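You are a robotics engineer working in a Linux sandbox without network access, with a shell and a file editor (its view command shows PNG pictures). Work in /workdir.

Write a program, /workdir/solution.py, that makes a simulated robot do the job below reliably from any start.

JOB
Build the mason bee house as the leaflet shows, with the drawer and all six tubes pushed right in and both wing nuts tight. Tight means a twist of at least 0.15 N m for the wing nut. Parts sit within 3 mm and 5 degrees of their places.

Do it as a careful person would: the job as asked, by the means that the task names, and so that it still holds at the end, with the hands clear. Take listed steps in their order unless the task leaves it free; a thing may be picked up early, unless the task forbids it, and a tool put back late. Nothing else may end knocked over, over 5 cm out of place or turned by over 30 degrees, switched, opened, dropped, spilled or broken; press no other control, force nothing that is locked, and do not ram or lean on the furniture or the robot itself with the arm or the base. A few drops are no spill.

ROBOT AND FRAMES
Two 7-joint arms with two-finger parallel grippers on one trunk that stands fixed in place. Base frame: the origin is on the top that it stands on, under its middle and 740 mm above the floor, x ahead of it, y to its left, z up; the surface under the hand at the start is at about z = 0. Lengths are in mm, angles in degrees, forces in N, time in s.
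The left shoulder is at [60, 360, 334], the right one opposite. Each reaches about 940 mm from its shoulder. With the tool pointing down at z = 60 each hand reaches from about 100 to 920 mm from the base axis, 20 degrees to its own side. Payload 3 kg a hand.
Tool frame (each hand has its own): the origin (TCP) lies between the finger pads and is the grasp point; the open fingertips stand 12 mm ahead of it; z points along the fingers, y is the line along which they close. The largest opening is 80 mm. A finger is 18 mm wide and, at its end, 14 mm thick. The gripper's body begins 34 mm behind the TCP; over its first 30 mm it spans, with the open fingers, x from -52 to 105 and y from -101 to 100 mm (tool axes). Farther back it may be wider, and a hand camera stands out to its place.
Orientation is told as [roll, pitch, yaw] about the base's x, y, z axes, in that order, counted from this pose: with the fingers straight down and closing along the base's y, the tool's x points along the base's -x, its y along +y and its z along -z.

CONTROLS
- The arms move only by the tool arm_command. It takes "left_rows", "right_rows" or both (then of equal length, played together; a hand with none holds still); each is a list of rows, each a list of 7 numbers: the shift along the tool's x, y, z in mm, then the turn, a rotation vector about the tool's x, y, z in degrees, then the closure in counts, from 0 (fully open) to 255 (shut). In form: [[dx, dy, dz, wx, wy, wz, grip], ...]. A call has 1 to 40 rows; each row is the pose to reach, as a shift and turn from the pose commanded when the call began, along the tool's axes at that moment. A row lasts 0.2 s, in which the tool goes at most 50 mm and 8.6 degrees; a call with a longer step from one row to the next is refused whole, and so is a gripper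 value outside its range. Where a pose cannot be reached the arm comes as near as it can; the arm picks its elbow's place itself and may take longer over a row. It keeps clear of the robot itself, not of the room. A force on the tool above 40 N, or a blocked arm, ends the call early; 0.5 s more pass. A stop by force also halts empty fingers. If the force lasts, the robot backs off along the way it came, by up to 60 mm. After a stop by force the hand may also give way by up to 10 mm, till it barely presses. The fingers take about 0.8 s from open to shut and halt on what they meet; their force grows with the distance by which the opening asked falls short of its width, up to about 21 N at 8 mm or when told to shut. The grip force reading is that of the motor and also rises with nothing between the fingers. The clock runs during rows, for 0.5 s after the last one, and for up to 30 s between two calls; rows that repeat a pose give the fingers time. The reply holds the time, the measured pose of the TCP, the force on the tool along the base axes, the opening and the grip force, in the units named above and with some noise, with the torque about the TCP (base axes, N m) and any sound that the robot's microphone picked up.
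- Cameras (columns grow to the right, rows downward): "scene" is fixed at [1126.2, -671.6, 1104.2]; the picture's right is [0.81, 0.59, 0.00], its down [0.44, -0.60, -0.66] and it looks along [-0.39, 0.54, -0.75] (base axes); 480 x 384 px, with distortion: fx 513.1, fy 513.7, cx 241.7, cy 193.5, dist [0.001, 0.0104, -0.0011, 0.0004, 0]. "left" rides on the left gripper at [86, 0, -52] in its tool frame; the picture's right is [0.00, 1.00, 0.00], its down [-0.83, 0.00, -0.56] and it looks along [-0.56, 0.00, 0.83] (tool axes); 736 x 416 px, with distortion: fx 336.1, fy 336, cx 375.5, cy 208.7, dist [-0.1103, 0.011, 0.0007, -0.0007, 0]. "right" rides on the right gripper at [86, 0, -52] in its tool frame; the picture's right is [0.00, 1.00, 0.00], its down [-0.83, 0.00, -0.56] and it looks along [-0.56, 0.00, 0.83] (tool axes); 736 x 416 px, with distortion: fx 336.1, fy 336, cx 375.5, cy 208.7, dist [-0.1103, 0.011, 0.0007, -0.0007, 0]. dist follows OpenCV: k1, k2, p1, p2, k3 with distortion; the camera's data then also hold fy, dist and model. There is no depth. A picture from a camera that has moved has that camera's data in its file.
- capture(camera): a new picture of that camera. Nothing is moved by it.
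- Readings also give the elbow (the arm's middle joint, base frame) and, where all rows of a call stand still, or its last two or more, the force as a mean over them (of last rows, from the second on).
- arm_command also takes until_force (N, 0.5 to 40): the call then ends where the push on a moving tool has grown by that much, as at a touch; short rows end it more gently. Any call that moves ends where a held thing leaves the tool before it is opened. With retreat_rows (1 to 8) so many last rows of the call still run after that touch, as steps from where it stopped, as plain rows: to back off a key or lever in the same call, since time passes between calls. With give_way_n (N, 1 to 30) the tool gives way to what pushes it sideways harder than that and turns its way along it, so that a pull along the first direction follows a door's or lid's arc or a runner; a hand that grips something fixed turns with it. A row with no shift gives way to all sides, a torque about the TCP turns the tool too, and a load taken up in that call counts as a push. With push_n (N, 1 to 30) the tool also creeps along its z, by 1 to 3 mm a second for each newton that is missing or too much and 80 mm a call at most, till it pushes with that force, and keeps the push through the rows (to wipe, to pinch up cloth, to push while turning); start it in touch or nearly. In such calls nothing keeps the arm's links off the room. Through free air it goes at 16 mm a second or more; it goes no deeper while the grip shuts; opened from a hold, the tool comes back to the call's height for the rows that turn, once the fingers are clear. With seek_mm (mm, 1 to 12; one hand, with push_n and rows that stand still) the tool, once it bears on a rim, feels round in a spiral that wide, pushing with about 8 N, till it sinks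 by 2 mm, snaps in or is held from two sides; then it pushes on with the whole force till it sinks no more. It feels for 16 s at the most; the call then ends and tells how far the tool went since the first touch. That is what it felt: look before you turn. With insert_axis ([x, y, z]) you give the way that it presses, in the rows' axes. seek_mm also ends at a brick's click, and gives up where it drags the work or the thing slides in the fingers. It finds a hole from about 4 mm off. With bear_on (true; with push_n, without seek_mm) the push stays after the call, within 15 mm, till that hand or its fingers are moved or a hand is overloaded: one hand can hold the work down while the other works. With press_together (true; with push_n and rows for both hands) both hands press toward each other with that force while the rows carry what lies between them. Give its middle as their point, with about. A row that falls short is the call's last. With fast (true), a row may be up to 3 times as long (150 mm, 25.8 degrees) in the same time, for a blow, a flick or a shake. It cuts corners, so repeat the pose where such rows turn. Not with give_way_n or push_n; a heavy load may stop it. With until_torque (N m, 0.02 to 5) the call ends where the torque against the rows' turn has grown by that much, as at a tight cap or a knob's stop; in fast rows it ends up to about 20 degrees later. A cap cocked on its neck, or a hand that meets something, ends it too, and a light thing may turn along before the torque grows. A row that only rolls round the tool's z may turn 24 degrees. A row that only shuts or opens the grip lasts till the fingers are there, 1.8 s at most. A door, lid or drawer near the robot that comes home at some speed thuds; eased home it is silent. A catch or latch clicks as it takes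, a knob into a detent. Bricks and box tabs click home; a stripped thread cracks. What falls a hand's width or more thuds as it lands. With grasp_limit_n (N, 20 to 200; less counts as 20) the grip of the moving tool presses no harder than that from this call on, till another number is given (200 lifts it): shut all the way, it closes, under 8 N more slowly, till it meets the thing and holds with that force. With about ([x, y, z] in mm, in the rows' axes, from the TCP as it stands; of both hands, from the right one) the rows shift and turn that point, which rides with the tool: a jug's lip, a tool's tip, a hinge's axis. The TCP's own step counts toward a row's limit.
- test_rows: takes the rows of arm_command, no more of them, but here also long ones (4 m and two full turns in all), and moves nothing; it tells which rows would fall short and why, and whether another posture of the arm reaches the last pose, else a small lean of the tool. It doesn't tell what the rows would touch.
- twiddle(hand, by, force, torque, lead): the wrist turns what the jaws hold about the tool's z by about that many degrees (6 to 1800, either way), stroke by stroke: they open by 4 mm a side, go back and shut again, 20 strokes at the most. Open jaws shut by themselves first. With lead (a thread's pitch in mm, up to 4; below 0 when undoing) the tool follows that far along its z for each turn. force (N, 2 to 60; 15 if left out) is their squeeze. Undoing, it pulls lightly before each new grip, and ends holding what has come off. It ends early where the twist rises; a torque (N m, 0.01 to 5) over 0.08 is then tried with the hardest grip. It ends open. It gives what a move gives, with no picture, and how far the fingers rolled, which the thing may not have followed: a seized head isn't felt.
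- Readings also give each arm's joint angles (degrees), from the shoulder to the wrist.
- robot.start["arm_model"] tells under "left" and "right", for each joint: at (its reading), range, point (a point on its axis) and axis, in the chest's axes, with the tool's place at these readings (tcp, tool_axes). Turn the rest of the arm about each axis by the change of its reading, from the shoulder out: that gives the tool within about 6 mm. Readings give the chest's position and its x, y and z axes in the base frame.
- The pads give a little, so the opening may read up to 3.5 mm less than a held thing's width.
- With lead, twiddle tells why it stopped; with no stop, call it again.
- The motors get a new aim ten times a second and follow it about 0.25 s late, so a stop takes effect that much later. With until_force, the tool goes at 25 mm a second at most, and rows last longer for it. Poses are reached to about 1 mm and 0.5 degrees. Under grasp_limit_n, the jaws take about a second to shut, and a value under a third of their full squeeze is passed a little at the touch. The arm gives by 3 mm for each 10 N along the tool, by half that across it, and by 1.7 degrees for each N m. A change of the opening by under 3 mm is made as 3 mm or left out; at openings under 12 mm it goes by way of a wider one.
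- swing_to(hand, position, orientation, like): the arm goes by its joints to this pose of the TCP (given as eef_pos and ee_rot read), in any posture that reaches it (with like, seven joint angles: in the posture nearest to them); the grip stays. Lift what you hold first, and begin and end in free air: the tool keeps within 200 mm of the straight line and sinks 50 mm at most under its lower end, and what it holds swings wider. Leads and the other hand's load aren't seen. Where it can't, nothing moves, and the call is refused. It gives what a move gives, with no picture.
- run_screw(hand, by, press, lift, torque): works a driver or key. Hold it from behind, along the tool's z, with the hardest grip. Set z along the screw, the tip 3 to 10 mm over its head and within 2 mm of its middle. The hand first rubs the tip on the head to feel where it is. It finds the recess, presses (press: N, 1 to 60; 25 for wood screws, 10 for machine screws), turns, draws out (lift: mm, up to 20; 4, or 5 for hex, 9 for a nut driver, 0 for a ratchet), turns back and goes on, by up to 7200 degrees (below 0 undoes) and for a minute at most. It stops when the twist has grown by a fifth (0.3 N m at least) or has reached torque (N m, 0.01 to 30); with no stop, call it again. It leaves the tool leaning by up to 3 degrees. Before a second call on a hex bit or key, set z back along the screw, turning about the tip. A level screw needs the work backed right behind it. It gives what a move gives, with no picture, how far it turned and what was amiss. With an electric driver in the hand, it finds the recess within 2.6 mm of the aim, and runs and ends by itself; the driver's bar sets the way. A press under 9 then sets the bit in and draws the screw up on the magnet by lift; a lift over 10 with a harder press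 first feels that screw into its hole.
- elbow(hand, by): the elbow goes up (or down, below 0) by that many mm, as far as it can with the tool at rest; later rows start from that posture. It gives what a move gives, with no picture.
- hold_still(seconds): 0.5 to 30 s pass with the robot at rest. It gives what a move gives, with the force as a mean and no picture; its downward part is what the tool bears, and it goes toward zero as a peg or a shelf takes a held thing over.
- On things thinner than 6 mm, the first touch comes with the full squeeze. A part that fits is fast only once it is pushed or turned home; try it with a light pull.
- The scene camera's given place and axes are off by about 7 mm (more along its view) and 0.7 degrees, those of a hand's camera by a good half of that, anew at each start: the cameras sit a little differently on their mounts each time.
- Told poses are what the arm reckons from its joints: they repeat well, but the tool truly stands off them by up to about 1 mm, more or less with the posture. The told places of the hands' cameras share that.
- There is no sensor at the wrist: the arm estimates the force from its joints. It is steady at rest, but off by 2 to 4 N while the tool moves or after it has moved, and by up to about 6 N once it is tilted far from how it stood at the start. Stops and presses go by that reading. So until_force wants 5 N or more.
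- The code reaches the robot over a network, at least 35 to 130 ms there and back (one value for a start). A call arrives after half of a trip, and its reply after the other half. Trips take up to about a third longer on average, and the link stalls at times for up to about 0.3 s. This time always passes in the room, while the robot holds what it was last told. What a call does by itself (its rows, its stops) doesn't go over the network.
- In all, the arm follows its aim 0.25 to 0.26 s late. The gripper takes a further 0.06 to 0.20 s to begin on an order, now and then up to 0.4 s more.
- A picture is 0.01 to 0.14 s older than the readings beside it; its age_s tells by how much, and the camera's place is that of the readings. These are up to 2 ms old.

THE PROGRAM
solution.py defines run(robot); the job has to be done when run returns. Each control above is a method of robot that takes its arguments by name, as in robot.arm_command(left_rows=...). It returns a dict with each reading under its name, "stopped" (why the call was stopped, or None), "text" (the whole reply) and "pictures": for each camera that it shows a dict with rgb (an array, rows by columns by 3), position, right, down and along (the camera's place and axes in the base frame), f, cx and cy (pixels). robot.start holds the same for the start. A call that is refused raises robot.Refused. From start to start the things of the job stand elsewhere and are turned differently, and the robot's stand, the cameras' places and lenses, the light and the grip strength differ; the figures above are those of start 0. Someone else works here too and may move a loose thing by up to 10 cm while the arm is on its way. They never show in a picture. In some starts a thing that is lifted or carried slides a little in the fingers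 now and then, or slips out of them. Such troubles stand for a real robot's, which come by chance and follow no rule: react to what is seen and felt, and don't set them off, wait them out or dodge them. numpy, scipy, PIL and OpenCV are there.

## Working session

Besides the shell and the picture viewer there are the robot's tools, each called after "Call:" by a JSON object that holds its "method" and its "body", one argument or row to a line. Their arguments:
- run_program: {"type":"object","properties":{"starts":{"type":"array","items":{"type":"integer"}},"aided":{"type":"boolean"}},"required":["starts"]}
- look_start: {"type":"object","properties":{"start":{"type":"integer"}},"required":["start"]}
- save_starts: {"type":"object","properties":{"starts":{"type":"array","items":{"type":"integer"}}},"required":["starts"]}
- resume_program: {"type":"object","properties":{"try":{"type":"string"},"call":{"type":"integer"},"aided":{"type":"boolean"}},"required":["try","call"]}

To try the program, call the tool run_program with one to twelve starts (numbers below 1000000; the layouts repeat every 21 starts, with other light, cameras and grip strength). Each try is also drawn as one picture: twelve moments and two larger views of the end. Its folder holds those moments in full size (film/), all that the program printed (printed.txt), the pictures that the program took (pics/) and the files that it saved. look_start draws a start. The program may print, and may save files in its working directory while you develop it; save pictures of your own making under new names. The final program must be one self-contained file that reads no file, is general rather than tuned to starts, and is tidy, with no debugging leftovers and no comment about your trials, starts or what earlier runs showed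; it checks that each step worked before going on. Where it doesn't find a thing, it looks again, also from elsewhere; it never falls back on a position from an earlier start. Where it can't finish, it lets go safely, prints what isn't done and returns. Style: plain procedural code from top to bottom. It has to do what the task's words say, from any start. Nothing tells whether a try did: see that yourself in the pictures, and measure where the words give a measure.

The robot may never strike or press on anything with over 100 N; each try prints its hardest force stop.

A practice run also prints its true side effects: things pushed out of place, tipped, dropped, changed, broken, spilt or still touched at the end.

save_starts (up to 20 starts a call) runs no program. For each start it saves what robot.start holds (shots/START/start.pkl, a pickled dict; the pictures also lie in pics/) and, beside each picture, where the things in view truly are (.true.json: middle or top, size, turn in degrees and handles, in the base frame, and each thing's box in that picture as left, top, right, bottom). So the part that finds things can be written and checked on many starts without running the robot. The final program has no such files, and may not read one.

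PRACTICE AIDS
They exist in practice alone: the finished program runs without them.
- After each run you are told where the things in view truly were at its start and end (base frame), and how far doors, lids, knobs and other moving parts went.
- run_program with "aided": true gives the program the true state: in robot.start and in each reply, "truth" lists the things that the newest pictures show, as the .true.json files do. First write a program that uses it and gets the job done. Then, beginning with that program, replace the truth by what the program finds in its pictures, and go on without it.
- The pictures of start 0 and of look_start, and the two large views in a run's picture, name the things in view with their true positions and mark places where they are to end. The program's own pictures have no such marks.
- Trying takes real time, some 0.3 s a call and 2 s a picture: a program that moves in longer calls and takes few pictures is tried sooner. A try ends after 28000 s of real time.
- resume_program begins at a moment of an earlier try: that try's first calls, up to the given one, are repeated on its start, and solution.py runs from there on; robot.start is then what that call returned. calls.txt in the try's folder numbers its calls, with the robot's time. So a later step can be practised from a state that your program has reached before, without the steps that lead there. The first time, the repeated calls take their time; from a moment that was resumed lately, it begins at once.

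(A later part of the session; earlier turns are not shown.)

```bash
cat /tmp/bash_jobs.1000/0787b8f595a9/stdout /tmp/bash_jobs.1000/0787b8f595a9/stderr | cut -c1-600
```

```text
10 366 {'nut 1': '(549.0,-133.6,7.0|90.0 0.0 7.0)', 'nut 2': '(411.3,-189.4,15.0|90.0 0.0 -39.0)', 'leaflet': '(294.9,58.4,0.0|-28.0 0.0 92.0)', 'block': '(399.0,-319.0,8.0|0.0 0.0 -56.0)'}
14 {'solve': 158, 'tube 1 push': 40, 'nuts': 65, 'tube 1 back': 50, 'tube 6 back': 10, 'tube 1 part': 15, 'tube 6 push': 2, 'ok': 18, 'tube 6 part': 8} ['nuts(468,-40,15)', 'back(468,-40,60)', 'back(468,-24,180)', 'back(468,-40,-165)', 'nuts(468,-24,-0)', 'nuts(484,-24,180)', 'nuts(484,-24,-0)', 'nuts(484,-40,15)', 'back(468,-24,75)', 'back(484,-40,30)', 'nuts(502,-24,180)', 'back(484,-40,-165)', 'back(468,-40,150)', 'nuts(502,-24,-0)']
8 {'tube 1 push': 45, 'solve': 137, 'nuts': 45, 'tube 6 back': 18, 'tube 1 back': 55, 'ok': 36, 'tube 1 part': 17, 'tube 6 push': 4, 'tube 6 part': 9} ['nuts(468,-40,15)', 'back(468,-40,120)', 'back(468,-40,60)', 'back(468,-24,180)', 'back(468,-40,-165)', 'ok(468,-24,-0)', 'back(484,-24,180)', 'nuts(484,-24,-0)', 'nuts(484,-40,15)', 'back(468,-24,75)', 'back(484,-40,30)', 'back(502,-24,180)', 'back(484,-40,-165)', 'back(468,-40,150)']
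Traceback (most recent call last):
  File "/workdir/dev/o_why.py", line 17, in <module>
    G=free_places('shell'); print(s,len(G),{n:show(PLACE[n]) for n in NUTS+('leaflet','block')})
                                                   ~~~~~^^^
KeyError: 'nut 2'
16 434 {'nut 1': '(543.0,-139.1,7.0|90.0 0.0 55.0)', 'nut 2': '(403.0,-193.5,15.0|90.0 0.0 28.0)', 'leaflet': '(282.3,-2.7,0.0|-28.0 0.0 83.0)', 'block': '(379.0,-349.0,7.0|0.0 0.0 10.0)'}
14 {'solve': 150, 'tube 1 push': 66, 'tube 1 back': 78, 'nuts': 48, 'tube 1 part': 32, 'tube 6 push': 6, 'tube 6 back': 16, 'ok': 34, 'tube 6 part': 4} ['back(462,-24,75)', 'nuts(514,-24,-0)', 'nuts(514,-24,180)', 'back(446,-24,75)', 'back(446,-40,75)', 'nuts(530,-24,-0)', 'nuts(496,-24,-0)', 'back(496,-40,30)', 'nuts(496,-24,180)', 'nuts(514,-24,15)', 'nuts(480,-40,60)', 'nuts(496,-24,60)', 'nuts(496,-40,45)', 'nuts(462,-24,-0)']
8 {'solve': 129, 'tube 1 push': 69, 'tube 1 back': 80, 'ok': 52, 'tube 6 push': 12, 'tube 6 back': 28, 'nuts': 31, 'tube 1 part': 28, 'tube 6 part': 5} ['back(462,-24,75)', 'ok(514,-24,-0)', 'ok(514,-24,180)', 'back(446,-24,75)', 'back(446,-40,75)', 'ok(530,-24,-0)', 'ok(496,-24,-0)', 'ok(530,-24,180)', 'back(496,-40,30)', 'back(496,-24,180)', 'nuts(514,-24,15)', 'nuts(480,-40,60)', 'nuts(496,-24,60)', 'nuts(496,-40,45)']
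4 616 {'nut 1': '(500.0,-105.0,7.5|0.0 0.0 90.0)', 'nut 2': '(450.0,-116.8,15.0|90.0 0.0 -124.0)', 'leaflet': '(301.9,-9.4,0.0|-28.0 0.0 88.0)', 'block': '(397.0,-260.0,8.0|0.0 0.0 -66.0)'}
14 {'solve': 298, 'ok': 129, 'tube 1 push': 79, 'tube 6 push': 4, 'tube 1 back': 46, 'tube 1 part': 30, 'tube 6 back': 9, 'tube 6 part': 21} ['ok(518,60,15)', 'ok(518,76,-0)', 'ok(518,60,-0)', 'ok(536,60,15)', 'ok(518,60,-15)', 'ok(536,76,-0)', 'ok(536,60,-0)', 'ok(502,60,15)', 'ok(536,60,-15)', 'ok(502,76,-0)', 'ok(502,60,-0)', 'ok(502,60,-165)', 'ok(518,42,-0)', 'ok(502,60,-15)']
8 {'solve': 275, 'tube 1 push': 77, 'ok': 137, 'tube 6 push': 5, 'tube 1 back': 57, 'tube 1 part': 28, 'tube 6 back': 15, 'tube 6 part': 22} ['ok(518,60,15)', 'ok(518,76,-0)', 'ok(518,60,-0)', 'ok(518,60,-165)', 'ok(536,60,15)', 'ok(518,60,-15)', 'ok(536,76,-0)', 'ok(536,60,-0)', 'ok(536,60,-165)', 'ok(502,60,15)', 'ok(536,60,-15)', 'ok(502,76,-0)', 'ok(502,60,-0)', 'ok(502,60,-165)']
[63. 53.  1. 70. -1. 57. 98.] [ 43.   9.   0. 122.   0.  48. -47.] 30.03940623823896 5.3081263007378645
(399.3,-318.6,130.0|-179.8 0.2 -145.8) (468.4,-26.4,230.9|-179.7 0.2 90.0)
0 [43, 44, 45, 49, 55, 57, 57, 57, 53, 36, 18, 2, 0, 0, 0, 3, 6, 9, 12, 2, 5]
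12 [43, 5, -24, -28, -18]
12 [-18, -5, 9, 13, 14, 18, 23, 31, 42, 55, 57, 57, 57, 57, 57, 57, 57, 57, 57, 57, 57]
12 [57, 57, 57, 29, 5]
(399.3,-318.6,141.8|-179.8 0.2 -145.8) (468.4,-26.4,230.9|-179.7 0.2 90.0)
0 [34, 34, 37, 42, 49, 57, 57, 57, 53, 35, 18, 2, 0, 0, 2, 5, 8, 10, 13, 2, 5]
12 [34, -4, -28, -24, -13]
12 [-13, 0, 6, 6, 8, 13, 20, 29, 40, 53, 57, 57, 57, 57, 57, 57, 57, 57, 57, 57, 57]
12 [57, 57, 57, 29, 5]
(399.3,-318.6,141.8|-179.8 0.2 -145.8) (468.4,-26.4,280.0|-179.7 0.2 90.0)
0 [34, 32, 32, 36, 42, 50, 57, 57, 54, 36, 23, 21, 28, 34, 40, 45, 43, 39, 40, 41, 45]
12 [34, -4, -28, -24, -13]
12 [-13, 1, 1, -1, 0, 5, 12, 22, 35, 50, 57, 57, 57, 57, 57, 57, 57, 57, 57, 57, 57]
12 [57, 57, 57, 57, 45]
(399.3,-318.6,141.8|-179.8 0.2 -145.8) (468.4,-26.4,340.0|-179.7 0.2 90.0)
0 [34, 29, 27, 29, 34, 42, 53, 57, 57, 53, 52, 57, 57, 57, 57, 57, 57, 57, 57, 57, 57]
12 [34, -4, -28, -24, -13]
12 [-13, 0, -5, -8, -8, -3, 6, 18, 34, 51, 57, 57, 57, 57, 57, 57, 57, 57, 57, 57, 57]
12 [57, 57, 57, 57, 57]
```

```bash
cd /workdir && ls && wc -l src/*.py && cat dev/build.sh && cat dev/main.py && cat dev/hooks.py
```

```text
dev
pics
runs
shots
solution.py
src
start0
  225 src/a_base.py
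  301 src/b_arm.py
  196 src/c_eye.py
  274 src/d_find.py
  304 src/e_plan.py
  177 src/f_look.py
  218 src/g_hand.py
  171 src/h_nuts.py
   58 src/z_run.py
 1924 total
#!/bin/bash
# usage: build.sh [tail files]
cd /workdir; cat src/[a-z]_*.py "$@" > solution.py; python3 -c "import ast;ast.parse(open('solution.py').read())"
import traceback
_roll=roll
def roll(hand,angle,step=12,**o):
    ok=_roll(hand,angle,step,**o); r=ROBOT['now']
    if GRIP[hand]==255: print(f"   roll {angle:.0f} {'' if ok else 'STOP'} z{r[hand+'_eef_pos'][2]} T{twist_of(hand):.2f} gap {gap_of(hand)}",[l[:80] for l in r['text'].split('\n') if 'sound' in l] or '')
    return ok
def _val(name):
    f=globals()[name]
    def g(*a,**k):
        r=f(*a,**k); print(f"{name}({','.join(x for x in a if isinstance(x,str))}) = {r if r is None else round(float(r),1)} c{CALLS[0]}"); return r
    globals()[name]=g
_val('short_of_home')
_val('push_in')
_pb=plan_backing
def plan_backing(h,p,*a):
    r=_pb(h,p,*a)
    if len(a)==1: print('backing',h,r is not None and show(inverse(PLACE['shell'])@r))
    return r
_holds=holds
def holds(h):
    n=HELD.get(h); r=_holds(h)
    if n and not r: print('DROPPED',n[0],show(PLACE[n[0]]),CALLS[0])
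    return r
_plan_place=plan_place
def plan_place(name,need):
    t=time.process_time(); r=_plan_place(name,need); print(f"plan_place {name} {show(PLACE[name])} ->",r and f"{show(r[0])} {r[1]} lift {r[3]}",'%.0fs'%(time.process_time()-t)); return r
import sys
class Tee:
    def __init__(s): s.f=open('full.txt','w'); s.o=sys.stdout
    def write(s,t): s.f.write(t); s.f.flush()
    def flush(s): pass
def run(robot):
    tee=sys.stdout=Tee(); t0=time.process_time()
    parts = ["drawer", "block", *TUBES, "guard", "roof", *NUTS]
    try:
        tag=begin0(robot)
        if tag and tag!='survey': parts=parts[parts.index(tag)+1:]
        if tag or survey():
            if not tag: mark('survey')
            while parts and step(parts[0]):
                mark(parts.pop(0))
            if 'drawer' in FITTED and not drawer_home(): parts.insert(0,'drawer')
        for hand in HANDS:
            release(hand); put_back(hand)
        for hand in HANDS: park(hand)
    except Exception:
        e=traceback.format_exc(); print(e); tee.o.write(e[-400:])
    finally:
        sys.stdout=tee.o; dump()
    print("Not done: " + ", ".join(parts) if parts else "built.", 'cpu %.0f'%(time.process_time()-t0))

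import pickle, time, glob, json, os
LOG=[]
_make_view=make_view
def make_view(hand,picture,tool,gap):
    LOG.append(dict(hand=hand,picture=picture,tool=tool,gap=gap,place={k:v.copy() for k,v in PLACE.items()},held=dict(HELD),mount=dict(MOUNT),white=dict(WHITE),fitted=dict(FITTED),t=ROBOT['now']['time_s'],joints={k:joints_of(k) for k in HANDS}))
    v=_make_view(hand,picture,tool,gap); v['id']=len(LOG)-1
    return v
STATES={}; CALLS=[0]
class Counting:
    def __init__(s,r): s.r=r; s.Refused=r.Refused
    def __getattr__(s,k):
        f=getattr(s.r,k)
        def g(**a):
            CALLS[0]+=1
            try: return f(**a)
            except s.Refused as e: REFUSED[0]=str(e)[:300]; raise
        return g
def mark(tag):
    STATES[round(ROBOT['now']['time_s'],1)]=pickle.dumps((tag,GRIP,MOUNT,WHITE,PLACE,HELD,FITTED,HOLDING,TAKEN,{h:ROBOT[h] for h in HANDS},CALLS[0]))
    print(f"MARK {tag} call={CALLS[0]} t={ROBOT['now']['time_s']}")
def dump():
    for l in LOG:
        if 'rgb' in l['picture']:
            l['picture']=dict(l['picture']); l['png']=cv2.imencode('.png',l['picture'].pop('rgb'))[1]
    pickle.dump(LOG,open('log.pkl','wb')); pickle.dump(STATES,open('states.pkl','wb'))
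def begin0(robot):
    ROBOT.update(robot=Counting(robot),now=robot.start)
    t=round(robot.start['time_s'],1)
    if t>1:
        for f in sorted(glob.glob('/workdir/runs/*/states.pkl'))[::-1]:
            S=pickle.load(open(f,'rb')); k=[k for k in S if abs(k-t)<0.6]
            if k:
                tag,*ds,arms,CALLS[0]=pickle.loads(S[k[0]])
                for a,b in zip((GRIP,MOUNT,WHITE,PLACE,HELD,FITTED,HOLDING,TAKEN),ds): a.update(b)
                ROBOT.update(arms); print('resumed',tag,f); return tag
        print('NO STATE',t); raise SystemExit
    for h in HANDS: ROBOT[h]=read_arm(robot.start,h); ROBOT[h]['parked']=solve(h,PARKED[h]); GRIP[h]=0; MOUNT[h]=np.eye(4)
def show(p): return f"({p[0,3]:.1f},{p[1,3]:.1f},{p[2,3]:.1f}|{' '.join(f'{a:.1f}' for a in Rotation.from_matrix(p[:3,:3]).as_euler('xyz',degrees=True))})"
def brief(h,tag=''):
    r=ROBOT['now']
    print(tag,r[h+'_eef_pos'],r[h+'_ee_rot'],'F',r[h+'_ft_force'],'T',r[h+'_wrist_torque'],'gap',r[h+'_finger_gap'],[l[:260] for l in r['text'].split('\n') if l and not l.startswith(('left','right','chest','time','stops so'))])
_order=order; MOVES=open('moves.txt','w'); REFUSED=['']
def order(control,**a):
    ok=_order(control,**a)
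    if control!='hold_still':
        h=a.get('hand') or ('left' if 'left_rows' in a else 'right'); r=ROBOT['now']
        MOVES.write(f"c{CALLS[0]} {control[:5]} {h[0]} {ok} {r[h+'_eef_pos']} {r[h+'_ee_rot']} q{np.round(r[h+'_joint angles']).astype(int).tolist()} F{r[h+'_ft_force']} g{r[h+'_finger_gap']} {np.round(a['like']).astype(int).tolist() if 'like' in a else ''} {[l[:200] for l in r['text'].split(chr(10)) if l and not l.startswith(('left','right','chest','time','stops so'))] if ok is not None else REFUSED[0]}\n"); MOVES.flush()
    if not ok:
        h=a.get('hand') or ('left' if 'left_rows' in a else 'right'); r=ROBOT['now']
        print(f"  STOP c{CALLS[0]} {h} {r[h+'_eef_pos']} F{r[h+'_ft_force']}",str(r['stopped']).split('):')[-1][:34])
    return ok
def _wrap_fit(f,held):
    def g(view,*a):
        get=lambda: HELD[view['hand']][1] if held else PLACE[a[0]]
        b=get().copy(); ok=f(view,*a); n=HELD[view['hand']][0] if held else a[0]
        print(f"  v{view['id']} {'held ' if held else ''}{n} {'' if ok else 'LOST'}{show(inverse(b)@get())} {agreement([view],n,view['tool']@get() if held else get()):.2f}")
        return ok
    return g
still_there=_wrap_fit(still_there,False); still_held=_wrap_fit(still_held,True)
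def _trace(name,only_fail=False):
    f=globals()[name]
    def g(*a,**k):
        r=f(*a,**k)
        if not only_fail or not r: print(f"{name}({','.join(x for x in a if isinstance(x,str))}) -> {bool(r)} c{CALLS[0]}")
        return r
    globals()[name]=g
for _n in ('find_again','move','press_down','bring','set_on','turn_down','steady','seen_on'): _trace(_n)
_nut_at=nut_at
def nut_at(views,name,spot,reach,*a):
    ok=_nut_at(views,name,spot,reach,*a)
    print(f"  v{views[0]['id']}-{views[-1]['id']} {name} r{reach}",f"{show(PLACE[name])} {nut_scores(views,name,PLACE[name],np.zeros((1,3)))[0]:.2f} {agreement(views,name,PLACE[name]):.2f}" if ok else f'NONE {np.round(spot)}')
    return ok
for _n in ('take','travel','find','survey','check_house','arrange'): _trace(_n,True)
```

```bash
cd /workdir && cat src/a_base.py src/b_arm.py
```

```text
"""Builds the mason bee house: drawer, nest block, six tubes, bird guard, roof and two wing nuts.

Things are found in the hand cameras' pictures by fitting edge models of them. Lengths are in mm,
angles in degrees, and poses are 4 x 4 matrices in the base frame unless said otherwise.
"""
import cv2
import numpy as np
from scipy.spatial.transform import Rotation

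HANDS = ("left", "right")
TUBES = tuple(f"tube {i}" for i in range(1, 7))
NUTS = ("nut 1", "nut 2")
BOARDS = ("tube board", "roof board")

ROBOT = {}      # the robot, its arm models and its newest readings
GRIP = {}       # hand -> closure last asked for
MOUNT = {}      # hand -> correction of its camera's pose on the gripper
WHITE = {}      # hand -> the tint in which its camera shows the table
PLACE = {}      # thing -> its pose, as last seen
HELD = {}       # hand -> (thing, its pose in the tool frame)
TAKEN = {}      # hand -> the pose from which it took its load, and the opening it came with
FITTED = {}     # part that is built in -> its pose in the shell's frame
HOLDING = set()     # the hands that hold the house still


# ---------------------------------------------------------------- poses

def shift(x, y, z):
    pose = np.eye(4)
    pose[:3, 3] = x, y, z
    return pose


def turn(x, y, z):
    """The turn by a rotation vector."""
    pose = np.eye(4)
    pose[:3, :3] = cv2.Rodrigues(np.radians(np.array([x, y, z], float)))[0]
    return pose


def flat(x, y, z, yaw):
    return shift(x, y, z) @ turn(0, 0, yaw)


def inverse(pose):
    back = np.eye(4)
    back[:3, :3] = pose[:3, :3].T
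    back[:3, 3] = -pose[:3, 3] @ pose[:3, :3]
    return back


def apply(pose, points):
    return np.asarray(points, float) @ pose[:3, :3].T + pose[:3, 3]


def turn_of(pose):
    return np.degrees(cv2.Rodrigues(np.ascontiguousarray(pose[:3, :3]))[0].ravel())


def yaw_of(pose):
    return np.degrees(np.arctan2(pose[1, 0], pose[0, 0]))


def lean_of(pose):
    return np.degrees(np.arccos(np.clip(pose[2, 2], -1, 1)))


def wrap(angle):
    return (angle + 180) % 360 - 180


def apart(a, b):
    """Distance and angle between two poses."""
    step = inverse(a) @ b
    return np.linalg.norm(step[:3, 3]), np.linalg.norm(turn_of(step))


def between(a, b, share):
    step = inverse(a) @ b
    return a @ shift(*step[:3, 3] * share) @ turn(*turn_of(step) * share)


def raised(pose, by):
    return shift(0, 0, by) @ pose


DOWN = turn(0, 180, 0)


def aimed(heading, lean):
    """The tool's turn with its camera on the heading's side and the fingers leaning that way from straight down."""
    return turn(0, 0, heading + 180) @ turn(0, lean, 0) @ DOWN


# ---------------------------------------------------------------- the things' shapes
# Each stands on z = 0 with its front toward -y. A box is (x0, x1, y0, y1, z0, z1), a ring is
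# (middle, axis, radius), a rod is (middle, axis, radius, half length, radii of bores), and a plate is (outline, half thickness).

def mirrored(boxes):
    return boxes + [(-b[1], -b[0], *b[2:]) for b in boxes]


def in_boxes(points, boxes):
    return ((points[:, None] > boxes[:, :, 0]) & (points[:, None] < boxes[:, :, 1])).all(2).any(1)


def box_edges(boxes, step):
    """Points on the edges of a body made of boxes, and the edges' directions."""
    points, ways = [np.zeros((0, 3))], [np.zeros((0, 3))]
    for box in boxes:
        for axis in range(3):
            u, v = (axis + 1) % 3, (axis + 2) % 3
            length = box[axis, 1] - box[axis, 0] - 2
            count = int(length // step)
            for corner in np.ndindex(2, 2):
                edge = np.zeros((count, 3))
                edge[:, axis] = box[axis, 0] + 1 + (np.arange(count) + 0.5) * length / max(count, 1)
                edge[:, u], edge[:, v] = box[u, corner[0]], box[v, corner[1]]
                solid = sum(in_boxes(edge + a * np.eye(3)[u] + b * np.eye(3)[v], boxes).astype(int)
                            for a in (-0.2, 0.2) for b in (-0.2, 0.2))
                points.append(edge[solid % 2 == 1])
                ways.append(np.tile(np.eye(3)[axis], (len(points[-1]), 1)))
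    return np.vstack(points), np.vstack(ways)


def ring_edges(middle, axis, radius, count=16):
    angle = np.arange(count) * 2 * np.pi / count
    u, v = np.eye(3)[(axis + 1) % 3], np.eye(3)[(axis + 2) % 3]
    out = np.outer(np.cos(angle), u) + np.outer(np.sin(angle), v)
    return np.array(middle) + radius * out, np.cross(np.eye(3)[axis], out)


def line_edges(corners, step):
    corners = np.array(corners, float)
    points, ways = [], []
    for a, b in zip(corners, corners[1:]):
        length = np.linalg.norm(b - a)
        count = max(1, int(length // step))
        points.append(a + np.outer((np.arange(count) + 0.5) / count, b - a))
        ways.append(np.tile((b - a) / length, (count, 1)))
    return np.vstack(points), np.vstack(ways)


def skin(boxes, step):
    """Points all over the faces of boxes."""
    points = []
    for box in np.array(boxes, float).reshape(-1, 3, 2):
        grid = np.meshgrid(*[np.linspace(a, b, int(np.ceil((b - a) / step)) + 1) for a, b in box])
        grid = np.stack(grid, -1).reshape(-1, 3)
        points.append(grid[((grid == box[:, 0]) | (grid == box[:, 1])).any(1)])
    return np.vstack(points)


def shape(boxes=(), rings=(), rods=(), lines=(), plates=(), bulk=(), step=4):
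    """Boxes, rings, rods, lines and plates give a thing's edges; boxes and bulk are what takes up room."""
    boxes = np.array(boxes, float).reshape(-1, 3, 2)
    solid = np.vstack([boxes, np.array(bulk, float).reshape(-1, 3, 2)])
    edges = [box_edges(boxes, step)] + [ring_edges(*r) for r in rings] + [line_edges(c, step) for c in lines]
    low, high = solid[:, :, 0].min(0), solid[:, :, 1].max(0)
    return {"boxes": boxes, "solid": solid, "rods": rods, "plates": [(*line_edges(c, step), half) for c, half in plates],
            "low": low, "high": high, "middle": (low + high) / 2,
            "points": np.vstack([e[0] for e in edges]), "ways": np.vstack([e[1] for e in edges]),
            "skin": skin(solid, 15)}


HOLES = [(x, -50, z) for z in (18, 48) for x in (-34, 0, 34)]
WING = [(6.5, 0, 2.4), (12, 0, 3.8), (16, 0, 11), (16.7, 0, 13.4), (15.4, 0, 16), (12.8, 0, 17), (10.3, 0, 15.6),
        (6.2, 0, 9.5)]
PAD = [((9, 49.15, -5), (9, 49.15, 8)), ((9, 42.5, 9.25), (9, 48, 9.25)),
       ((6, 47.4, -6.5), (-5, 47.4, -6.5)), ((-6.75, 42, -6.5), (-6.75, 46.5, -6.5))]
SHAPES = {
    "pads": shape(lines=[np.multiply(line, (1, side, 1)) for line in PAD for side in (-1, 1)],
                  bulk=[(-9, 9, -49, 49, -7, 9)], step=0.6),
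    "shell": shape(
        boxes=[(-75, 75, 70.5, 82.5, 0, 135), (-61.2, 61.2, -82.5, 70.5, 0, 11.5), (-61.2, 61.2, -82.5, 70.5, 40, 47.5),
               (-61.2, 61.2, -38, -32.2, 47.5, 52.5)]
        + mirrored([(67.2, 75, -82.5, 70.5, 0, 135), (61.2, 67.2, -82.5, 70.5, 0, 47.5),
                    (61.2, 67.2, -82.5, -75.5, 47.5, 135), (61.2, 67.2, -68, 70.5, 47.5, 135)]),
        bulk=mirrored([(65, 71, -9, -3, 135, 156)])),
    "drawer": shape(
        boxes=[(-59.7, 59.7, -30, -23, 0, 25.6), (-59.7, 59.7, 43.2, 48.4, 0, 23.8), (-54.6, 54.6, -23, 43.2, 0, 4),
               (-7, 7, -48.5, -30, 6.5, 19.5)] + mirrored([(54.6, 59.7, -23, 43.2, 0, 23.8)]), step=3),
    "block": shape(boxes=[(-59.8, 59.8, -50, 50, 0, 66), (-8.9, 8.9, -34.3, 34.3, 66, 83.2)],
                   rings=[(hole, 1, 6.85) for hole in HOLES], step=3),
    "tube": shape(rods=[((0, 0, 0), 1, 6.5, 60, ())], bulk=[(-6.5, 6.5, -60, 60, -6.5, 6.5)]),
    "guard": shape(boxes=[(-66, 66, -3, 3, 0, 9), (-66, 66, -3, 3, 78, 87)] + mirrored([(57, 66, -3, 3, 9, 78)]), step=3),
    "roof": shape(boxes=[(-90, 90, -95, 95, 0, 10), (-10, 10, -95, 95, 10, 25.5)],
                  rings=[((x, 0, 10), 2, 4) for x in (-68, 68)]),
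    "nut": shape(rods=[((0, 0, 4.6), 2, 6.8, 4.6, (3.2,))],
                 plates=[(WING, 1.7), ([(-x, y, z) for x, y, z in WING[::-1]], 1.7)],
                 bulk=[(-7, 7, -7, 7, 0, 9.2), (-16.7, 16.7, -2, 2, 3, 17)], step=1.2),
    "stud": shape(rods=[((0, 0, 5), 2, 3, 5, ())], bulk=[(-3, 3, -3, 3, 0, 10)], step=1),
    "stand": shape(bulk=mirrored([(33, 57, -11, 11, 0, 18)])),
    "rack": shape(bulk=[(-96, 96, y - 4, y + 4, 8, 22) for y in (-128, -48)]),
    "tube board": shape(boxes=[(-105, 105, -155, 155, 0, 7.5)], step=6),
    "roof board": shape(boxes=[(-120, 120, -160, 160, 0, 7.5)], step=6),
    "leaflet": shape(lines=[[(-200, 0, z), (200, 0, z)] for z in (0, 99, 190)]
                     + [[(68, 0, 14), (132, 0, 14), (132, 0, 85), (68, 0, 85), (68, 0, 14)]],
                     bulk=[(-212, 212, 0, 60, 0, 302)], step=6),
}


def kind_of(name):
    return name.rstrip("0123456789 ")


def shape_of(name):
    return SHAPES[kind_of(name)]


def middle_of(name):
    return apply(PLACE[name], shape_of(name)["middle"])


def finger_boxes(gap):
    """The two fingers in the tool frame, as steps from the tips to the gripper's body."""
    steps = [(9, 0, 13.5, -6, 12), (10, 0, 19, -13, -6), (10, 5, 24, -20, -13), (11, 6, 28, -34, -20)]
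    boxes = [(-w, w, gap / 2 + a, gap / 2 + b, z0, z1) for w, a, b, z0, z1 in steps]
    return np.array(boxes + [(b[0], b[1], -b[3], -b[2], b[4], b[5]) for b in boxes], float).reshape(-1, 3, 2)


HAND_SKIN = np.vstack([
    skin([(-19, 19, -102, 102, -108, -34), (-55, -19, -18, 18, -84, -44), (-25, 25, -98, 98, -152, -112)], 11),
    apply(shift(92, 0, -65) @ turn(0, -34, 0), skin([(-14, 14, -15, 15, -13, 13)], 10)),
    line_edges([(25, 0, -88), (80, 0, -68)], 8)[0]])


# ---------------------------------------------------------------- reach and clearance

def tool_of(hand):
    now = ROBOT["now"]
    pose = shift(*now[hand + "_eef_pos"])
    pose[:3, :3] = Rotation.from_euler("xyz", now[hand + "_ee_rot"], degrees=True).as_matrix()
    return pose @ DOWN


def joints_of(hand):
    return np.array(ROBOT["now"][hand + "_joint angles"])


def gap_of(hand):
    return ROBOT["now"][hand + "_finger_gap"]


def read_arm(start, hand):
    model = start["arm_model"][hand]
    chest = shift(*start["chest position"])
    chest[:3, :3] = np.array(start["chest axes"]).T
    tool = shift(*model["tcp"])
    tool[:3, :3] = Rotation.from_matrix(np.array(model["tool_axes"]).T).as_matrix()
    axes = np.array(model["axis"]) @ chest[:3, :3].T
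    return {"at": np.array(model["at"]), "range": np.array(model["range"]), "tool": chest @ tool,
            "points": apply(chest, model["point"]), "axes": axes / np.linalg.norm(axes, axis=1)[:, None]}


def forward(hand, joints):
    """The tool's pose, and a point and the axis of each joint."""
    arm = ROBOT[hand]
    spin, move = np.eye(3), np.zeros(3)
    points, axes = np.zeros((7, 3)), np.zeros((7, 3))
    for i, angle in enumerate(np.radians(joints - arm["at"])):
        points[i], axes[i] = spin @ arm["points"][i] + move, spin @ arm["axes"][i]
        spin = spin @ cv2.Rodrigues(arm["axes"][i] * angle)[0]
        move = points[i] - spin @ arm["points"][i]
    pose = shift(*move)
    pose[:3, :3] = spin
    return pose @ arm["tool"], points, axes


def first_guess(hand, pose):
    """The start's posture, with the shoulder and the last joint turned toward the pose."""
    arm = ROBOT[hand]
    joints = arm["at"].copy()
    have, want = arm["tool"][:3, 3] - arm["points"][0], apply(pose, (0, 0, -200)) - arm["points"][0]
    joints[0] += arm["axes"][0][2] * wrap(np.degrees(np.arctan2(want[1], want[0]) - np.arctan2(have[1], have[0])))
    tool, _, axes = forward(hand, joints)
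    step = inverse(tool) @ pose
    twist = np.degrees(np.arctan2(step[1, 0] - step[0, 1], step[0, 0] + step[1, 1]))
    joints[6] += twist * np.sign(axes[6] @ tool[:3, 2])
    return joints


def solve(hand, pose, seed=None, spare=5):
    """Joint angles that reach the pose and keep off their limits, or None. With a seed, those next to it."""
    limits = ROBOT[hand]["range"] + [spare, -spare]
    limits[3] = 30 + 2 * spare, limits[3, 1] + 0.7 * spare
    joints = first_guess(hand, pose) if seed is None else seed.copy()
    for round_ in range(40):
        if seed is None:
            joints[6] = limits[6].mean() + wrap(joints[6] - limits[6].mean())
        tool, points, axes = forward(hand, joints)
        error = np.r_[(pose[:3, 3] - tool[:3, 3]) / 300, np.radians(turn_of(pose @ inverse(tool)))]
        size = np.linalg.norm(error)
        if size < 0.001 and (seed is not None or round_ > 5):
            return joints if ((joints >= limits[:, 0]) & (joints <= limits[:, 1])).all() else None
        if round_ > 16 and size > 0.04:
            break
        slope = np.vstack([np.cross(axes, tool[:3, 3] - points).T / 300, axes.T])
        undo = slope.T @ np.linalg.inv(slope @ slope.T + 0.001 * np.eye(6))
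        step = undo @ error * min(1, 0.5 / max(size, 1e-9))
        if seed is None and round_ < 8:
            wish = np.radians(np.clip(joints, limits[:, 0] + 20, limits[:, 1] - 20) - joints)
            wish[2] -= np.radians(joints[2])
            step += 0.7 * (wish - undo @ (slope @ wish))
        joints = joints + np.degrees(step) * min(1, 0.6 / max(np.abs(step).max(), 1e-9))
    return None


def arm_balls(hand, joints):
    """Balls that cover the wrist and the forearm, and their radii."""
    tool, points, _ = forward(hand, joints)
    head = apply(tool, [(0, 0, -140), (0, 0, -190), (0, 0, -235)])
    link = [(head[2] + points[4]) / 2] + [points[4] + (points[3] - points[4]) * s for s in np.linspace(0, 1, 7)]
    return np.vstack([head, link]), np.array([50, 52, 55, 62] + [78] * 7, float)


def body_balls(hand, joints):
    """Balls that cover a whole arm with its hand, and their radii."""
    tool, points, _ = forward(hand, joints)
    balls, radii = arm_balls(hand, joints)
    palm = apply(tool, [(0, -70, -70), (0, 0, -70), (0, 70, -70), (90, 0, -65), (0, 0, -10)])
    upper = [points[0] + (points[2] - points[0]) * s for s in (0, 0.5, 1)]
    post = [points[0] - (0, 0, down) for down in (100, 200, 300)]
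    return np.vstack([balls, palm, upper, post]), np.r_[radii, 55, 58, 55, 28, 45, 105, 85, 85, 80, 75, 85]


def distances(points, skip=()):
    """How far each point is from the nearest thing that stands about, up to 120 mm."""
    nearest = np.full(len(points), 120.0)
    for name, pose in PLACE.items():
        if name in skip:
            continue
        model = shape_of(name)
        local = apply(inverse(pose), points)
        close = (np.maximum(model["low"] - local, local - model["high"]).max(1) < nearest).nonzero()[0]
        if len(close):
            out = np.maximum(model["solid"][:, :, 0] - local[close, None], local[close, None] - model["solid"][:, :, 1])
            nearest[close] = np.minimum(nearest[close], np.linalg.norm(np.maximum(out, 0), axis=2).min(1))
    return nearest


def hand_room(pose, gap, touch=()):
    """The room round the gripper. The fingers need a third as much, and none from the things named in touch."""
    body, fingers = apply(pose, HAND_SKIN), apply(pose, skin(finger_boxes(gap), 10))
    return min(distances(body).min(), body[:, 2].min(), 3 * distances(fingers, touch).min(), 3 * fingers[:, 2].min())


def arm_room(hand, joints, other_joints):
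    """The room between this arm and the things, the table and the other arm."""
    balls, radii = arm_balls(hand, joints)
    mine, my_radii = body_balls(hand, joints)
    others, their_radii = body_balls(other(hand), other_joints)
    spans = np.linalg.norm(mine[:, None] - others, axis=2) - my_radii[:, None] - their_radii
    return min((np.minimum(distances(balls), balls[:, 2]) - radii).min(), spans.min())


def load_room(name, pose, touch=()):
    return distances(apply(pose, shape_of(name)["skin"]), (name, *touch)).min()


def other(hand):
    return HANDS[1 - HANDS.index(hand)]


def busy(hand):
    return hand in HELD or hand in HOLDING


def passable(hand, poses, gap, touch=(), spare=5, room=3, other_joints=None):
    """Whether the arm can pass through some poses, with so many degrees to spare in its joints."""
    if other_joints is None:
        other_joints = joints_of(other(hand)) if busy(other(hand)) else ROBOT[other(hand)]["parked"]
    if any(hand_room(pose, gap, touch) < room for pose in poses[::-1]):
        return False
    joints = None
    for pose in poses:
        joints = solve(hand, pose, joints, spare)
        if joints is None or arm_room(hand, joints, other_joints) < spare:
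            return False
    return True


# ---------------------------------------------------------------- moving

def order(control, **arguments):
    """Calls a control, keeps its readings, and tells whether it ran to its end. A refusal gives None."""
    try:
        ROBOT["now"] = getattr(ROBOT["robot"], control)(**arguments)
    except ROBOT["robot"].Refused:
        return None
    return not ROBOT["now"]["stopped"]


def play(hand, poses, **options):
    base = tool_of(hand)
    count = 40 if max(apart(base, pose)[1] for pose in poses) < 150 else 18
    for first in range(0, len(poses), count):
        steps = [inverse(base) @ pose for pose in poses[first:first + count]]
        rows = [[*map(float, np.r_[step[:3, 3], turn_of(step)]), GRIP[hand]] for step in steps]
        if not order("arm_command", **{hand + "_rows": rows}, **options):
            return False
        base = base @ steps[-1]
    return True


def eased(count):
    """Shares of a way that begin and end at half speed."""
    steps = np.minimum(np.minimum(np.arange(count) + 1, count - np.arange(count)), 2)
    return np.cumsum(steps) / steps.sum()


def glide(hand, goal, step=30, **options):
    """Goes straight to a pose, by so many mm a row at most."""
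    start = tool_of(hand)
    length, angle = apart(start, goal)
    rows = max(length / step, angle / 7)
    return play(hand, [between(start, goal, s) for s in eased(int(np.ceil(rows)) + (rows > 0.5))], **options)


def settle(hand, goal, step=10):
    """Goes to a pose in free air and takes out what is left of the arm's lag."""
    for _ in range(3):
        length, angle = apart(tool_of(hand), goal)
        if length < 0.2 and angle < 0.15:
            break
        if not glide(hand, goal, step):
            return False
        order("hold_still", seconds=0.5)
    return True


def open_to(hand, gap):
    GRIP[hand] = int(round(255 * (1 - gap / 80)))
    order("arm_command", **{hand + "_rows": [[0, 0, 0, 0, 0, 0, GRIP[hand]]]})


def way_room(hand, joints):
    """The least room that the hand, the arm and what is carried have in a posture."""
    tool = forward(hand, joints)[0]
    room = min(hand_room(tool, gap_of(hand)), arm_room(hand, joints, joints_of(other(hand))) + 15)
    if hand in HELD:
        name, grasp = HELD[hand]
        points = apply(tool @ grasp, shape_of(name)["skin"])
        room = min(room, distances(points).min(), points[:, 2].min())
    return room


def follow(hand, start, goal, joints):
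    """The joint angles along a straight way, or None if the arm can't follow it."""
    length, angle = apart(start, goal)
    stops = []
    for share in np.linspace(0, 1, int(max(length / 25, angle / 10)) + 2):
        joints = solve(hand, between(start, goal, share), joints, spare=1)
        if joints is None:
            return None
        stops.append(joints)
    return stops


def swing(hand, pose, joints):
    angles = Rotation.from_matrix((pose @ inverse(DOWN))[:3, :3]).as_euler("xyz", degrees=True)
    done = order("swing_to", hand=hand, position=pose[:3, 3].tolist(), orientation=angles.tolist(), like=joints.tolist())
    if done is not None:
        return done
    start = joints_of(hand)
    count = int(np.abs(joints - start).sum() / 6) + 3
    return play(hand, [forward(hand, start + (joints - start) * s)[0] for s in eased(count)]) and glide(hand, pose)


def rise(hand, pose, joints, height, need):
    """The pose and the joint angles that the hand gets to by going straight up, to a height at the most."""
    while pose[2, 3] < height - 5:
        above = raised(pose, min(25, height - pose[2, 3]))
        higher = solve(hand, above, joints, spare=1)
        if higher is None or way_room(hand, higher) < need:
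            break
        pose, joints = above, higher
    return pose, joints


def swings_clear(hand, a, b):
    """Whether the arm has room between two postures. Next to them a little less will do."""
    stops = np.linspace(a, b, int(np.abs(b - a).max() / 4) + 3)
    ramp = np.arange(len(stops)) * 0.7 - 5
    needs = np.minimum(np.minimum(way_room(hand, a) + ramp, way_room(hand, b) + ramp[::-1]), 25).clip(8)
    return all(way_room(hand, joints) >= need for joints, need in zip(stops, needs))


def travel(hand, goal):
    """Takes the hand to a pose by a clear way: straight if it can, else up, across and down."""
    if goal is not PARKED[hand]:
        make_way(hand)
    joints = solve(hand, goal, spare=2)
    if joints is None or arm_room(hand, joints, joints_of(other(hand))) < -4:
        return False
    start, now = tool_of(hand), joints_of(hand)
    need = min(20, way_room(hand, now) - 2, way_room(hand, joints) - 2)
    stops = follow(hand, start, goal, now)
    if (stops and (len(stops) < 5 or np.abs(stops[-1] - joints).max() < 12)
            and all(way_room(hand, stop) >= need for stop in stops)):
        return glide(hand, goal)
    ends = [(*rise(hand, start, now, height, need), *rise(hand, goal, joints, height, need))
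            for height in (0, 130, 180, 230, 280, 340, 400)]
    for arch in (0, 12, 25, 40):
        for first, a, last, b in ends:
            vias = [via + arch * np.array([0, -1, 0, -0.5, 0, 1.5, 0]) for via in (a, b) if arch]
            legs = sorted(zip([a] + vias, vias + [b]), key=lambda leg: np.abs(leg[0] - leg[1]).max())
            if (min(way_room(hand, a), way_room(hand, b)) >= (10 if arch else 25)
                    and all(swings_clear(hand, *leg) for leg in legs)):
                return ((first is start or glide(hand, first))
                        and all(swing(hand, forward(hand, via)[0], via) for via in vias)
                        and swing(hand, last, b) and (last is goal or glide(hand, goal)))
    return False


PARKED = {"left": shift(400, 450, 420) @ DOWN, "right": shift(400, -450, 420) @ DOWN}


def park(hand):
    return apart(tool_of(hand), PARKED[hand])[0] < 10 or travel(hand, PARKED[hand])


def make_way(hand):
    """Parks the other hand, unless it is busy."""
    if not busy(other(hand)):
        park(other(hand))
```

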